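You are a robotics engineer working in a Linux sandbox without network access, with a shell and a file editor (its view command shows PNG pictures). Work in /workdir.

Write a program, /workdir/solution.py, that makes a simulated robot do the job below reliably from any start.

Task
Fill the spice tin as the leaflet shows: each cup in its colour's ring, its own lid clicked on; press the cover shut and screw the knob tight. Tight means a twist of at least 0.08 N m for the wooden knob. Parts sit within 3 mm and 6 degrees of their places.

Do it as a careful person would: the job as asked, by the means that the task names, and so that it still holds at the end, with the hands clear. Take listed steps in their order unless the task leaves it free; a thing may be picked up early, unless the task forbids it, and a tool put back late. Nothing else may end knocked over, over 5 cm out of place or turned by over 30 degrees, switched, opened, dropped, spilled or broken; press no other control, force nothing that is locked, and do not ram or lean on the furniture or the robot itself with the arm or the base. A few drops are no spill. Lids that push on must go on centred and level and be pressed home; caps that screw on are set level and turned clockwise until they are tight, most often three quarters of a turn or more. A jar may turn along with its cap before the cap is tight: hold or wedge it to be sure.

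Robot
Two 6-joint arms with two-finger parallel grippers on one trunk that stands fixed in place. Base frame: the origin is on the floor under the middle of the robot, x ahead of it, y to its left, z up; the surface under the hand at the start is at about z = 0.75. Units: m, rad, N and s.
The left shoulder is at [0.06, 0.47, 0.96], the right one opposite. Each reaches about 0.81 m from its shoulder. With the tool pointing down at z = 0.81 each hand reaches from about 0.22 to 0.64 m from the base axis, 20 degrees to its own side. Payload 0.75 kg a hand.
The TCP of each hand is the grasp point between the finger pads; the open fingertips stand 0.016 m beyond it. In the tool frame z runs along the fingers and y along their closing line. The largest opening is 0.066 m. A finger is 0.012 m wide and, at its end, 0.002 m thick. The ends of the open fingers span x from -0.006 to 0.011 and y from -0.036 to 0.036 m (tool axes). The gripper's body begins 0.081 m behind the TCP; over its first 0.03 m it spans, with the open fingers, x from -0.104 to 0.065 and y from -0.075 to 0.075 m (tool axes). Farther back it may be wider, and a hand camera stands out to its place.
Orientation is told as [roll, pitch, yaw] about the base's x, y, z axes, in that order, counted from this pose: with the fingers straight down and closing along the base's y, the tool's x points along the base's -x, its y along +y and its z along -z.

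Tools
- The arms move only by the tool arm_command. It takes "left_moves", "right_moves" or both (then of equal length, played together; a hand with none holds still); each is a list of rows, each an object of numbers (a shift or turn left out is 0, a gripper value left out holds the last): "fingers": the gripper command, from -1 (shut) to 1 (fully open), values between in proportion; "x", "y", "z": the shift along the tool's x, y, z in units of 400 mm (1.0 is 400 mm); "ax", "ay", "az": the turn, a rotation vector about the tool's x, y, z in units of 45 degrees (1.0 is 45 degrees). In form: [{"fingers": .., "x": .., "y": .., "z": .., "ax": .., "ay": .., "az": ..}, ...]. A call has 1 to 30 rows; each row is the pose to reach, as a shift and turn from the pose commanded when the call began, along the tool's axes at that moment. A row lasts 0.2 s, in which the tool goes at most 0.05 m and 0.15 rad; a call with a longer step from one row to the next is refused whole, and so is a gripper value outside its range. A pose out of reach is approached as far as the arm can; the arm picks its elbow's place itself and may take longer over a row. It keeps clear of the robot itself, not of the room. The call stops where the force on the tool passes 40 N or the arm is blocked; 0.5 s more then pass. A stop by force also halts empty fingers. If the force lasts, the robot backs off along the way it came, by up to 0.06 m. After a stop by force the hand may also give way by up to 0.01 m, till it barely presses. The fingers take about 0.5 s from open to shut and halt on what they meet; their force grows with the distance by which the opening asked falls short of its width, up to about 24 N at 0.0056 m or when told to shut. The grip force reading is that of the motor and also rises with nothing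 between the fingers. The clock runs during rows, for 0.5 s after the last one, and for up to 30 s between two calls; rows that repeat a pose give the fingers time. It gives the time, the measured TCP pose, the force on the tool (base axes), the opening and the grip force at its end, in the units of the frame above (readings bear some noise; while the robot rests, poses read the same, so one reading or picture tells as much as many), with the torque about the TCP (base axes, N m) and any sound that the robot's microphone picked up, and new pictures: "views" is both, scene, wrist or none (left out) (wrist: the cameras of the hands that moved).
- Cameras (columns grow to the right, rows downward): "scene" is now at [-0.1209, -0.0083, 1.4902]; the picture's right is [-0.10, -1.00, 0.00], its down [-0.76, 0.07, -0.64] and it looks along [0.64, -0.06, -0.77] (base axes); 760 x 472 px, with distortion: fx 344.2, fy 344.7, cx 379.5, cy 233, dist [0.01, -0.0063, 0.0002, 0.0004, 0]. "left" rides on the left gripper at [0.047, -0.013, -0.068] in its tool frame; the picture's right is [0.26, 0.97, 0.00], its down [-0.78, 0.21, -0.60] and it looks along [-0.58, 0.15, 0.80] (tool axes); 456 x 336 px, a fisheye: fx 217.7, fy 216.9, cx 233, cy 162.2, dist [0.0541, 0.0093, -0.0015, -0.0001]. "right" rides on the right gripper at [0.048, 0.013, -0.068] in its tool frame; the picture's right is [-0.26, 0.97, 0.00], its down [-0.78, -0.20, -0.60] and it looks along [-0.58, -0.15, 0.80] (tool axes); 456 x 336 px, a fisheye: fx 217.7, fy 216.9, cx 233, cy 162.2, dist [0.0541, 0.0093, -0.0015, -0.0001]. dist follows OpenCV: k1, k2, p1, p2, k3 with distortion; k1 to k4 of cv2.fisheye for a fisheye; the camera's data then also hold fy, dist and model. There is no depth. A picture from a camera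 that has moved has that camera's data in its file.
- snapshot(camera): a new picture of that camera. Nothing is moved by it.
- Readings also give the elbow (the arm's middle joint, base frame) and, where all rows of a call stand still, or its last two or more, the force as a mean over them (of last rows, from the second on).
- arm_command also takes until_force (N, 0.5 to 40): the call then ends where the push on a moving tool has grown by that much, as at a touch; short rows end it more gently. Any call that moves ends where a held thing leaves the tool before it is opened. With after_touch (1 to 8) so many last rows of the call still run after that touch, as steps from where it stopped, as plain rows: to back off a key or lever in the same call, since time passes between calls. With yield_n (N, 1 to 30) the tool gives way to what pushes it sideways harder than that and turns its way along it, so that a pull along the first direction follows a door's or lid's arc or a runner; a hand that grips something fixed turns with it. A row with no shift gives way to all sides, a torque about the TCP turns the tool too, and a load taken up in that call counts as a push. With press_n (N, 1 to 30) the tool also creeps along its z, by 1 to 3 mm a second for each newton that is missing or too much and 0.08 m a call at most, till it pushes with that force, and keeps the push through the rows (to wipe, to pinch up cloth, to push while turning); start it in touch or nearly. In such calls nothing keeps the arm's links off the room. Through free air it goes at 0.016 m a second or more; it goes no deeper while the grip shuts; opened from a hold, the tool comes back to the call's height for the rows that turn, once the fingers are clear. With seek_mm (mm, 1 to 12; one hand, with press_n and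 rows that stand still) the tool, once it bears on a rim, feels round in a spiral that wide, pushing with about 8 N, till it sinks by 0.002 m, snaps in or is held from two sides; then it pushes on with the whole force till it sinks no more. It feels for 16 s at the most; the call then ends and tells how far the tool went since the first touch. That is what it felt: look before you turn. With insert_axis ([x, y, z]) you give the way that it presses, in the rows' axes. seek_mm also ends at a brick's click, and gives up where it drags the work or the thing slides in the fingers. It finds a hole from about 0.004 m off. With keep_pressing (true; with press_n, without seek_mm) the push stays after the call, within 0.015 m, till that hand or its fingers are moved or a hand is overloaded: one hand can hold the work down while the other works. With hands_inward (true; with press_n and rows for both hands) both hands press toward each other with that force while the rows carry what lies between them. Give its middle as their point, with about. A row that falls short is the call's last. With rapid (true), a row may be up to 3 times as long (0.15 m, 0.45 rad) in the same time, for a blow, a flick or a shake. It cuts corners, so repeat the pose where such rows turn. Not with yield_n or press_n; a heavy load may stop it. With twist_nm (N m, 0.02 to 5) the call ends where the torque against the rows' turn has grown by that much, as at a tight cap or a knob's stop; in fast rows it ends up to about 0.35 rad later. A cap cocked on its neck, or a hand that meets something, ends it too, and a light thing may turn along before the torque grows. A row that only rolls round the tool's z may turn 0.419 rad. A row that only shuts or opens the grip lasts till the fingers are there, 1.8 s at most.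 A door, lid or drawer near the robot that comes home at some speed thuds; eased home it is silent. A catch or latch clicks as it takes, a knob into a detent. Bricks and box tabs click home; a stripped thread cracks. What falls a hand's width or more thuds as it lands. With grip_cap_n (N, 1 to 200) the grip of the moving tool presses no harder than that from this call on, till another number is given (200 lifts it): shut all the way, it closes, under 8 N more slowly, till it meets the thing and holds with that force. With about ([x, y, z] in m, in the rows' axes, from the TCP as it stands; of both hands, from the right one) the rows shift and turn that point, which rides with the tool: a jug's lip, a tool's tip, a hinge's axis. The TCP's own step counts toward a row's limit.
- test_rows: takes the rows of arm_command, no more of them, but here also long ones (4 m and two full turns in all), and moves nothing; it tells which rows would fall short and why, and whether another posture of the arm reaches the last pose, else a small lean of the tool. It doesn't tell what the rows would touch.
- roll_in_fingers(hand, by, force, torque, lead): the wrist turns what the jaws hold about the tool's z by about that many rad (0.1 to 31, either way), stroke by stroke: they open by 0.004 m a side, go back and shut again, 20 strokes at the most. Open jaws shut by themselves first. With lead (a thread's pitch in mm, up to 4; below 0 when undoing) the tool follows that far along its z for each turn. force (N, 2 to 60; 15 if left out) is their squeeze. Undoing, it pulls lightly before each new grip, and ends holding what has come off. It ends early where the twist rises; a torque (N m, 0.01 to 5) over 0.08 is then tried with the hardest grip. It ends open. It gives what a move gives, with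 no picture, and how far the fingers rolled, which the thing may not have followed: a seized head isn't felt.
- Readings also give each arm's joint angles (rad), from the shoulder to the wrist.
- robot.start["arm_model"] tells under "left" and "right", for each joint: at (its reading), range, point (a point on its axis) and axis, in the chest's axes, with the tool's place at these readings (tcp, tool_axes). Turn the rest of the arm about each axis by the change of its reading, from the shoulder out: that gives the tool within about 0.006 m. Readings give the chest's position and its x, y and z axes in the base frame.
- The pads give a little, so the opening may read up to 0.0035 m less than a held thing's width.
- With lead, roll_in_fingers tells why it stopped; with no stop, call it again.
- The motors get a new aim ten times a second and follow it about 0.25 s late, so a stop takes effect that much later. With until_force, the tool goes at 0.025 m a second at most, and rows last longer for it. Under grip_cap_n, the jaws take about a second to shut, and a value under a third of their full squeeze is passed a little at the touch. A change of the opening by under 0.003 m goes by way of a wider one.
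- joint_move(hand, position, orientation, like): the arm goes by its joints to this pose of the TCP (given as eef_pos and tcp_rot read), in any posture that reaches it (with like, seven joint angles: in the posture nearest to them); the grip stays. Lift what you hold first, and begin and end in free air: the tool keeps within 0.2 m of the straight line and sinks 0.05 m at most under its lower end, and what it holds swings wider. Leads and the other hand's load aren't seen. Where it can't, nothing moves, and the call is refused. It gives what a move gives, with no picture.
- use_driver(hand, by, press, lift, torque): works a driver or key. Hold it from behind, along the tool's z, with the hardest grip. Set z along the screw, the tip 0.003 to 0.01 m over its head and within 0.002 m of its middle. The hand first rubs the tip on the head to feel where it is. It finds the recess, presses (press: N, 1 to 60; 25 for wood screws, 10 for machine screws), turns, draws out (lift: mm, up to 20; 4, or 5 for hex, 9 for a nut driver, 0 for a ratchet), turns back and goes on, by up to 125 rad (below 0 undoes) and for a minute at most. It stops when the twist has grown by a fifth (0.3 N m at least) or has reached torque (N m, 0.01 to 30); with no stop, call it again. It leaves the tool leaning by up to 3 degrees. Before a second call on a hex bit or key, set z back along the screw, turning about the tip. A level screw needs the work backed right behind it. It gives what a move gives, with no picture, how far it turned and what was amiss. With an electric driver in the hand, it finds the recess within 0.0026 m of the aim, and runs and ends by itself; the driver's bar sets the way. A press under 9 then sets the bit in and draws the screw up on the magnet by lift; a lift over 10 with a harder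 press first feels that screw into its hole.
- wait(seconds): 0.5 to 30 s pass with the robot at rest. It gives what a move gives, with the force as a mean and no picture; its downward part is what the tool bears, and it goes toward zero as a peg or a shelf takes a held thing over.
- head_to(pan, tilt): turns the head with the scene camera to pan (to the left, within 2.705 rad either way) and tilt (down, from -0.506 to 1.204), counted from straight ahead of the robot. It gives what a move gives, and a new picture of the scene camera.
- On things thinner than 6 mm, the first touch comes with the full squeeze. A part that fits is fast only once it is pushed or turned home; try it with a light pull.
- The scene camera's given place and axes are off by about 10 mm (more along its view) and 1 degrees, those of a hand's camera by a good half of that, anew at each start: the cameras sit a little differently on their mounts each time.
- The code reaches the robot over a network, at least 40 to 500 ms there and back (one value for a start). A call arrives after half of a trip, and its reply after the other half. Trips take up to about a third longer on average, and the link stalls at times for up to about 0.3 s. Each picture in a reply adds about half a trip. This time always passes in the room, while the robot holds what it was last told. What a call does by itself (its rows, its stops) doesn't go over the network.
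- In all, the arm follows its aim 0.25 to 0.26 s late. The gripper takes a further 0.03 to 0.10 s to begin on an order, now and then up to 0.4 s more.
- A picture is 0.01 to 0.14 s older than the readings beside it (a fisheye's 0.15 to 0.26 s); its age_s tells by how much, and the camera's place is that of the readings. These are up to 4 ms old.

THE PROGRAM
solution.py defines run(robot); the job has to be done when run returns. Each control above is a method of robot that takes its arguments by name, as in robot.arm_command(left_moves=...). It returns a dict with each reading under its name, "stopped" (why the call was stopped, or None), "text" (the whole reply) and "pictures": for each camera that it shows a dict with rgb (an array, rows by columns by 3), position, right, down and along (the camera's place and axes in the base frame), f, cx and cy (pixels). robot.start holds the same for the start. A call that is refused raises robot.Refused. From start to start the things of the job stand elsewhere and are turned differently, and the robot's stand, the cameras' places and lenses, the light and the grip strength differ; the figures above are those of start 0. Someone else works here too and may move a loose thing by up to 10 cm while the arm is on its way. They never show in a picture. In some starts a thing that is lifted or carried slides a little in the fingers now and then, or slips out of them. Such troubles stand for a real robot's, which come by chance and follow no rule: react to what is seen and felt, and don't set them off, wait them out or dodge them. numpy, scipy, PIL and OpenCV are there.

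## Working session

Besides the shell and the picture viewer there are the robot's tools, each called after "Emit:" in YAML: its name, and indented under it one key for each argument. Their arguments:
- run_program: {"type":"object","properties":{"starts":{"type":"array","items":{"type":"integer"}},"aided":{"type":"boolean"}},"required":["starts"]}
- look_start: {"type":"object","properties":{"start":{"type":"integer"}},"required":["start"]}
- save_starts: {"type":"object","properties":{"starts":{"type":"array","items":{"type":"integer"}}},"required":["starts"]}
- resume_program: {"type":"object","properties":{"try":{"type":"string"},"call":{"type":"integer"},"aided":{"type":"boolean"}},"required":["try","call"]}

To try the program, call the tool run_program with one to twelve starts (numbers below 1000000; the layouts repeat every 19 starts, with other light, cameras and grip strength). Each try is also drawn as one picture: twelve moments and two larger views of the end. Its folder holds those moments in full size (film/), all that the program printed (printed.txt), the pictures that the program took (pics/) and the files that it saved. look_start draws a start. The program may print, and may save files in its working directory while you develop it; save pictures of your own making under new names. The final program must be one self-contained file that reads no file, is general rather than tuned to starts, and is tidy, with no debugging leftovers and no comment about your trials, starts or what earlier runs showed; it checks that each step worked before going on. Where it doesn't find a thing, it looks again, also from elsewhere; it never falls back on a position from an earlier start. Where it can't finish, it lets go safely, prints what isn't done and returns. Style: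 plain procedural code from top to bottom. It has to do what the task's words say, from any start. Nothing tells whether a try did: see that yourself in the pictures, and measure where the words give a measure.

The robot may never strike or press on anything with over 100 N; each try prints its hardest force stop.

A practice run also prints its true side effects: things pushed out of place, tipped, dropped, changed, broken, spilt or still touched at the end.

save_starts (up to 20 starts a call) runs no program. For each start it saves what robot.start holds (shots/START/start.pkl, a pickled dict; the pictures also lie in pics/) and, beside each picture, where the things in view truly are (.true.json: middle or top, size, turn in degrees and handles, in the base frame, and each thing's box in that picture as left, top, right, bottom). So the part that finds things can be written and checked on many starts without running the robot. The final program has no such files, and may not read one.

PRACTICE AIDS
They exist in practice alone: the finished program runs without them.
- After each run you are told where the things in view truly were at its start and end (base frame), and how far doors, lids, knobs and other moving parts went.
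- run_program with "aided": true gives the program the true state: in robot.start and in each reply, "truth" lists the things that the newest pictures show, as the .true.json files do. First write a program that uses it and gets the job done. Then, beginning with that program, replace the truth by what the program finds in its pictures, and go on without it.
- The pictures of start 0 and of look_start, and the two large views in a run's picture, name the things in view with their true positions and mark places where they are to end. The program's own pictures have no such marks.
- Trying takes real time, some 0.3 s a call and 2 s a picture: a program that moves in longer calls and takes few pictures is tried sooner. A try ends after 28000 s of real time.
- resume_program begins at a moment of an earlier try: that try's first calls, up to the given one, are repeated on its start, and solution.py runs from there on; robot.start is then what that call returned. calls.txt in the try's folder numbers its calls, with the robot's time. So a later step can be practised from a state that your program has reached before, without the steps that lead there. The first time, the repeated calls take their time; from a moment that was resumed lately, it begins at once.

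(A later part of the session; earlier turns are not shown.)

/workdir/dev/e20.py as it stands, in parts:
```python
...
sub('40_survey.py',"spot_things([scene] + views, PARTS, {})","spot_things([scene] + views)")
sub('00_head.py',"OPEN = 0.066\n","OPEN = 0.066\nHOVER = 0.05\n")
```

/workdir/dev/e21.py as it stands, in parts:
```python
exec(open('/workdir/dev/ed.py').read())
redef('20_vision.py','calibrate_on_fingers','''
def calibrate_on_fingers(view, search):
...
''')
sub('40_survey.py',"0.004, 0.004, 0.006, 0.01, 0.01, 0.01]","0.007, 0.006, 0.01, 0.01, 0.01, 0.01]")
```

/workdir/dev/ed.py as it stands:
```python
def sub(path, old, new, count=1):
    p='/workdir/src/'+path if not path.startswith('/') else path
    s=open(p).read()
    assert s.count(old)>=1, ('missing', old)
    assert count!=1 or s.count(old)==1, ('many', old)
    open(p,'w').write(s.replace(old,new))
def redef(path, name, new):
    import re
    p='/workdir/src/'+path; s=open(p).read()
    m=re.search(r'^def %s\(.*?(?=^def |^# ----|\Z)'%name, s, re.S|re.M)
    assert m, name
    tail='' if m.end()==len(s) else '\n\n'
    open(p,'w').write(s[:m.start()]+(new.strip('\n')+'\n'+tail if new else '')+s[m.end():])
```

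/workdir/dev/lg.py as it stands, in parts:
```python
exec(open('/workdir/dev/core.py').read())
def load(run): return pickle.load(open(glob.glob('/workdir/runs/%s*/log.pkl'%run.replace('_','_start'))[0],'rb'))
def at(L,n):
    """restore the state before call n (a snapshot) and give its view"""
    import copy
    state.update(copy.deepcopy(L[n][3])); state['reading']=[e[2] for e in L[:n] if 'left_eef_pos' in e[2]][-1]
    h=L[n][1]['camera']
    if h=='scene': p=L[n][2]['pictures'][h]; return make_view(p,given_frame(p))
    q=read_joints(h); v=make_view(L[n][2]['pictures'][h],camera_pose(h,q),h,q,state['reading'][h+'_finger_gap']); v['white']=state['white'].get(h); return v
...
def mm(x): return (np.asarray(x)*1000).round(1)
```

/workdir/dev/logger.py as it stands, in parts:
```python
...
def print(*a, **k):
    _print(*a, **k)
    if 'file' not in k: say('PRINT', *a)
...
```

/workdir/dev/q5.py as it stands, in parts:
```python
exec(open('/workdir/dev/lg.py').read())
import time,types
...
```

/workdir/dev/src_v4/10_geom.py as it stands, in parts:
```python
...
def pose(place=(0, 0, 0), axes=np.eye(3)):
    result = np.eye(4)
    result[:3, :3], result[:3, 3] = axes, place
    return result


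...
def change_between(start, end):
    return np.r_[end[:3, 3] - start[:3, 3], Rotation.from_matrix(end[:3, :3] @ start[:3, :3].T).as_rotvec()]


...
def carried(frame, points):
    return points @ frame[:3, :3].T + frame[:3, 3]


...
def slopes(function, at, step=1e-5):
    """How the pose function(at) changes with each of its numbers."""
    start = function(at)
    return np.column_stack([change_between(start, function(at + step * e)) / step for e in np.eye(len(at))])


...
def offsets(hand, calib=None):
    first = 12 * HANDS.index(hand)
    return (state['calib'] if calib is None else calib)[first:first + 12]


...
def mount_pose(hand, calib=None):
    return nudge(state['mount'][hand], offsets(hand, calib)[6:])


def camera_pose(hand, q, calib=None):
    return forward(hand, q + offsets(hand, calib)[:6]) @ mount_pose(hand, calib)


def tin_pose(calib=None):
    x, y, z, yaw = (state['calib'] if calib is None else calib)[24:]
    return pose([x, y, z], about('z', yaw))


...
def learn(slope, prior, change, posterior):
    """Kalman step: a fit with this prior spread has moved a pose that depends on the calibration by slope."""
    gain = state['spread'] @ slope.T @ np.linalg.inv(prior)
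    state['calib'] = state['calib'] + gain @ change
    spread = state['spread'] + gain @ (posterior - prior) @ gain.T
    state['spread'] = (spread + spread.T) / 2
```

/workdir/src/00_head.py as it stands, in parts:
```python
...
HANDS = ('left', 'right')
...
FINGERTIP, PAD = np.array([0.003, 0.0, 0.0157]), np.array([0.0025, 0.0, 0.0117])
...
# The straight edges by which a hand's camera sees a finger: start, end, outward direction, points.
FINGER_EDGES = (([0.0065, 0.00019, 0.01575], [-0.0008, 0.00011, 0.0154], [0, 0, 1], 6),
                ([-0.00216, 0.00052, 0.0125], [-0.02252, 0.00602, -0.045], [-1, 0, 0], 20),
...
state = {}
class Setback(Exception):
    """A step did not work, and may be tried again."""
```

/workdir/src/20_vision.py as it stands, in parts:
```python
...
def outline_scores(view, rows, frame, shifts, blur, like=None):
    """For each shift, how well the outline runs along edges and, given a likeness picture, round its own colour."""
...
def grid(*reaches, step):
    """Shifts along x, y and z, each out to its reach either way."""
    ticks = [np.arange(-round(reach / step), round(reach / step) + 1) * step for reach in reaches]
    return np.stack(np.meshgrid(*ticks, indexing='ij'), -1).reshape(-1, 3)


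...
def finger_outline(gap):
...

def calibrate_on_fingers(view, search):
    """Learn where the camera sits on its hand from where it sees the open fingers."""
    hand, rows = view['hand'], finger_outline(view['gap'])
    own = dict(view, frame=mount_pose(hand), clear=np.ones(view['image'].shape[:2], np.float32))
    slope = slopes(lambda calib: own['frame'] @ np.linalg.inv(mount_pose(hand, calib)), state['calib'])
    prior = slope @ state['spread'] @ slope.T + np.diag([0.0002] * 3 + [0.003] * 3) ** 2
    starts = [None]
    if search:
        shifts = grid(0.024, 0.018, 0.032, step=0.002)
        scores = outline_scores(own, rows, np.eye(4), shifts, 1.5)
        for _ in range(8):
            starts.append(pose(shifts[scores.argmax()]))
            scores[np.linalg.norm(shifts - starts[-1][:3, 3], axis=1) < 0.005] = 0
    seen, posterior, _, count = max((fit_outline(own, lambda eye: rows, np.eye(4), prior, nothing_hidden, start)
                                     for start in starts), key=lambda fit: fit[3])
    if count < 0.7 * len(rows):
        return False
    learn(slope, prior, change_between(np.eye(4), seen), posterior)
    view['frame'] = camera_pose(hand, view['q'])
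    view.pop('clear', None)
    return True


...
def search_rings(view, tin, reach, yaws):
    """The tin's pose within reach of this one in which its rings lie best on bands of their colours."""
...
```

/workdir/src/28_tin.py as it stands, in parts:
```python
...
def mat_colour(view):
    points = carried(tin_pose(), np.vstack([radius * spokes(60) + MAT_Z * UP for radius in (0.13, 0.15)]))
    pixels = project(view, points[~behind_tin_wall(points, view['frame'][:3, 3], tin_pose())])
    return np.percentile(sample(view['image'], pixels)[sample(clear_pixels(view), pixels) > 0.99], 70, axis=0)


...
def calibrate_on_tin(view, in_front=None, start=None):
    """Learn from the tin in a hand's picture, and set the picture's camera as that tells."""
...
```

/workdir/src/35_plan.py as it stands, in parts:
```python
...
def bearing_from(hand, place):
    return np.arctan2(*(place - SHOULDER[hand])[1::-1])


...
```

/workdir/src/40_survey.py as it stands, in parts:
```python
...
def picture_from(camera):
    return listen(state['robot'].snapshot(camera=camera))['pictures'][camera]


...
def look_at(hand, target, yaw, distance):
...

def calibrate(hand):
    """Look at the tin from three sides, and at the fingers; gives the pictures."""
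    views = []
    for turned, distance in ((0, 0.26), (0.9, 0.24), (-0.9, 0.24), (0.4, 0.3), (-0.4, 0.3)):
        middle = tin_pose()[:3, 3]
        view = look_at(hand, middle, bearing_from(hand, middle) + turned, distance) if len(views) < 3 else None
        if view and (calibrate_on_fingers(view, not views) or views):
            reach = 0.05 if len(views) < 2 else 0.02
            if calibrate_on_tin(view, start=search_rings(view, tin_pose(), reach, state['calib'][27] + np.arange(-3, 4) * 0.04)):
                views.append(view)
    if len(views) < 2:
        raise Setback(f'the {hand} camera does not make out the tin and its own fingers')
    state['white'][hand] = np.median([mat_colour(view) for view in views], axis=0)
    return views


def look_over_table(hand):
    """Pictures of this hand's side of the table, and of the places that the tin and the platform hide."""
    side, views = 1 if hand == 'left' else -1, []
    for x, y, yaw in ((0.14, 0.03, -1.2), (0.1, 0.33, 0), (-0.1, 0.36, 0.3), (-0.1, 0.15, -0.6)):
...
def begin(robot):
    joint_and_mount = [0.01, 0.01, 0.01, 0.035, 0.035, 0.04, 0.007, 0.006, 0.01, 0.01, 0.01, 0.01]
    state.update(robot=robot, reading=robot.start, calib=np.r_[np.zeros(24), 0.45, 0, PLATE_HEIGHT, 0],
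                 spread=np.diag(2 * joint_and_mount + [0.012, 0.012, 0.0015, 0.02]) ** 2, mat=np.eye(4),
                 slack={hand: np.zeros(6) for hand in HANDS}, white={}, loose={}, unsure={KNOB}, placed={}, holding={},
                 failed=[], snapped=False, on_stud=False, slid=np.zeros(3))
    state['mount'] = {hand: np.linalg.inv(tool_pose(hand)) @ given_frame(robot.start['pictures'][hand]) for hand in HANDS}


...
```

```bash
cd /workdir && cat > dev/e22.py <<'E'
exec(open('/workdir/dev/ed.py').read())
redef('20_vision.py','calibrate_on_fingers','''
def calibrate_on_fingers(views):
    """Learn where the camera sits on its hand from the open fingers, which alone stay sharp in the mean of its pictures."""
    hand, rows = views[0]['hand'], finger_outline(views[0]['gap'])
    image = np.mean([view['image'] for view in views], axis=0)
    own = dict(views[0], image=image, frame=mount_pose(hand), clear=np.ones(image.shape[:2], np.float32))
    slope = slopes(lambda calib: own['frame'] @ np.linalg.inv(mount_pose(hand, calib)), state['calib'])
    prior = slope @ state['spread'] @ slope.T + np.diag([0.0001] * 3 + [0.002] * 3) ** 2
    shifts, fits = grid(0.024, 0.018, 0.032, step=0.002), []
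    scores = outline_scores(own, rows, np.eye(4), shifts, 1.5)
    for _ in range(12):
        shift = shifts[scores.argmax()]
        scores[np.linalg.norm(shifts - shift, axis=1) < 0.004] = 0
        fits.append(fit_outline(own, lambda eye: rows, np.eye(4), prior, nothing_hidden, pose(shift), (4, 3, 3, 2, 1.5)))
    seen, posterior, share, _ = max(fits, key=lambda fit: fit[3])
    if share < 0.7:
        raise Setback(f'the {hand} camera does not make out its own fingers')
    learn(slope, prior, change_between(np.eye(4), seen), posterior)
''')
sub('00_head.py',"[0, 0, 1], 6),","[0, 0, 1], 10),")
redef('40_survey.py','calibrate','''
def calibrate(hand):
    """Look at the tin from three sides, and learn from the fingers and from the tin; gives the pictures."""
    views, middle, tied = [], tin_pose()[:3, 3], 0
    for turned, distance in ((0, 0.26), (0.9, 0.24), (-0.9, 0.24), (0.4, 0.3), (-0.4, 0.3)):
        yaw = bearing_from(hand, middle) + turned + 0.25 * np.sin(state['setbacks'])
        if len(views) < 3 and (view := look_at(hand, middle, yaw, distance)):
            views.append(view)
    if views:
        calibrate_on_fingers(views)
    for view in views:
        view['frame'] = camera_pose(hand, view['q'])
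        start = search_rings(view, tin_pose(), 0.06 if tied < 2 else 0.02, state['calib'][27] + np.arange(-3, 4) * 0.04)
        tied += calibrate_on_tin(view, start=start)
    if tied < 2:
        raise Setback(f'the {hand} camera does not make out the tin')
    state['white'][hand] = np.median([mat_colour(view) for view in views], axis=0)
    return views
''')
sub('40_survey.py',"failed=[],","setbacks=0, failed=[],")
E
python dev/e22.py; cat > dev/q6.py <<'E'
exec(open('/workdir/dev/lg.py').read())
import types
f0=fit_outline; R=[]
def fit_outline(*a,**k):
    r=f0(*a,**k); R.append(r); return r
for d in sorted(glob.glob('runs/030_*')+glob.glob('runs/028_*')):
    L=pickle.load(open(d+'/log.pkl','rb')); o=d[5:]
    for h in HANDS:
        V=[at(L,n) for n in range(40) if L[n][0]=='snapshot' and L[n][1]['camera']==h][:3]; old=L[40][3]['calib'][12*HANDS.index(h):][6:12]
        begin(types.SimpleNamespace(start=L[0][2])); R.clear(); calibrate_on_fingers(V)
        b=max(R,key=lambda r:r[3]); tip=lambda r:carried(r[0],FINGERTIP)-carried(b[0],FINGERTIP)
        oth=[r for r in R if np.linalg.norm(tip(r))>0.001]; w=max(oth,key=lambda r:r[3])
        o+=' | %d/%d hits %d d %s'%(b[3],w[3],12-len(oth),mm(offsets(h)[6:]-old))
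    print(o)
E
python dev/q6.py
```

```text
028_start39 | 99/80 hits 6 d [-0.2  0.2 -0.3  1.1  3.5  1.1] | 100/72 hits 4 d [-0.2 -0.1 -0.3 -1.1  4.6 -0.3]
028_start40 | 99/80 hits 3 d [ 0.1  0.1 -0.1  0.8  0.1  0.9] | 98/80 hits 4 d [-0.1 -0.5 -0.3 -2.7  4.9 -1.8]Traceback (most recent call last):
  File "/workdir/dev/q6.py", line 9, in <module>
    V=[at(L,n) for n in range(40) if L[n][0]=='snapshot' and L[n][1]['camera']==h][:3]; old=L[40][3]['calib'][12*HANDS.index(h):][6:12]
                                     ~^^^
IndexError: list index out of range
```

```bash
cd /workdir && sed -i "s/L=pickle.load(open(d+'\/log.pkl','rb')); o=d\[5:\]/L=pickle.load(open(d+'\/log.pkl','rb')); o=d[5:]\n    if len(L)<41: continue/" dev/q6.py && python dev/q6.py
```

```text
028_start39 | 99/80 hits 6 d [-0.2  0.2 -0.3  1.1  3.5  1.1] | 100/72 hits 4 d [-0.2 -0.1 -0.3 -1.1  4.6 -0.3]
028_start40 | 99/80 hits 3 d [ 0.1  0.1 -0.1  0.8  0.1  0.9] | 98/80 hits 4 d [-0.1 -0.5 -0.3 -2.7  4.9 -1.8]
028_start53 | 100/77 hits 3 d [ 0.  -0.2  0.  -1.9 -0.  -0.6] | 99/77 hits 3 d [-0.1  0.  -0.3  1.2  4.8 -0.2]
030_start57 | 99/80 hits 4 d [-0.1  0.1 -0.3  0.5  3.   0.7] | 99/81 hits 2 d [-0.1 -0.2 -0.2 -1.5  3.5 -0.7]
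030_start59 | 100/72 hits 5 d [-0.  -0.2 -0.1 -2.1  1.1 -0.3] | 100/79 hits 3 d [-0.2 -0.1 -0.2 -1.   4.4 -0.7]
030_start60 | 99/71 hits 2 d [-0.1  0.1 -0.1  0.9 -0.5  0.6] | 100/79 hits 2 d [-0.1 -0.3 -0.3 -3.   4.5 -1.5]
030_start61 | 97/79 hits 5 d [-0.   0.1 -0.1  1.   1.8  0.7] | 100/81 hits 3 d [-0.2  0.  -0.3  0.8  3.7 -0.1]
030_start63 | 100/80 hits 4 d [-0.1 -0.  -0.1 -0.4  1.3 -0. ] | 100/77 hits 2 d [-0.1 -0.  -0.2  1.   2.5 -0.3]
030_start64 | 99/80 hits 4 d [-0.1  0.3 -0.4  1.4  4.6  1.7] | 99/80 hits 4 d [ 0.  -0.2 -0.2 -1.2  2.5 -1.1]
030_start65 | 98/72 hits 4 d [-0.1  0.3 -0.2  3.8  2.6  1.6] | 99/84 hits 2 d [-0.1 -0.2 -0.2 -1.9  3.  -1.5]
030_start66 | 98/79 hits 4 d [-0.1  0.1 -0.2  0.9  2.7  0.4] | 99/83 hits 2 d [-0.1 -0.  -0.3 -0.2  3.  -0.4]
030_start68 | 93/77 hits 3 d [-0.2  0.1 -0.3  0.4  3.7  0.7] | 98/78 hits 3 d [-0.3 -0.  -0.4 -0.2  6.8 -0.3]
030_start69 | 99/80 hits 5 d [-0.1  0.1 -0.3  0.7  3.5  1. ] | 100/84 hits 3 d [-0.1 -0.2 -0.3 -0.7  3.7 -0.7]
030_start72 | 98/65 hits 5 d [  1.3  -5.   -5.7  -5.7   6.  -29.4] | 100/80 hits 5 d [  5.9  -3.2 -12.9  -4.6  -6.  -24.1]
030_start74 | 96/74 hits 2 d [-0.1  0.1 -0.2  0.1  3.   0.9] | 96/74 hits 3 d [-0.  -0.1 -0.1 -1.   1.7 -0.4]
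```

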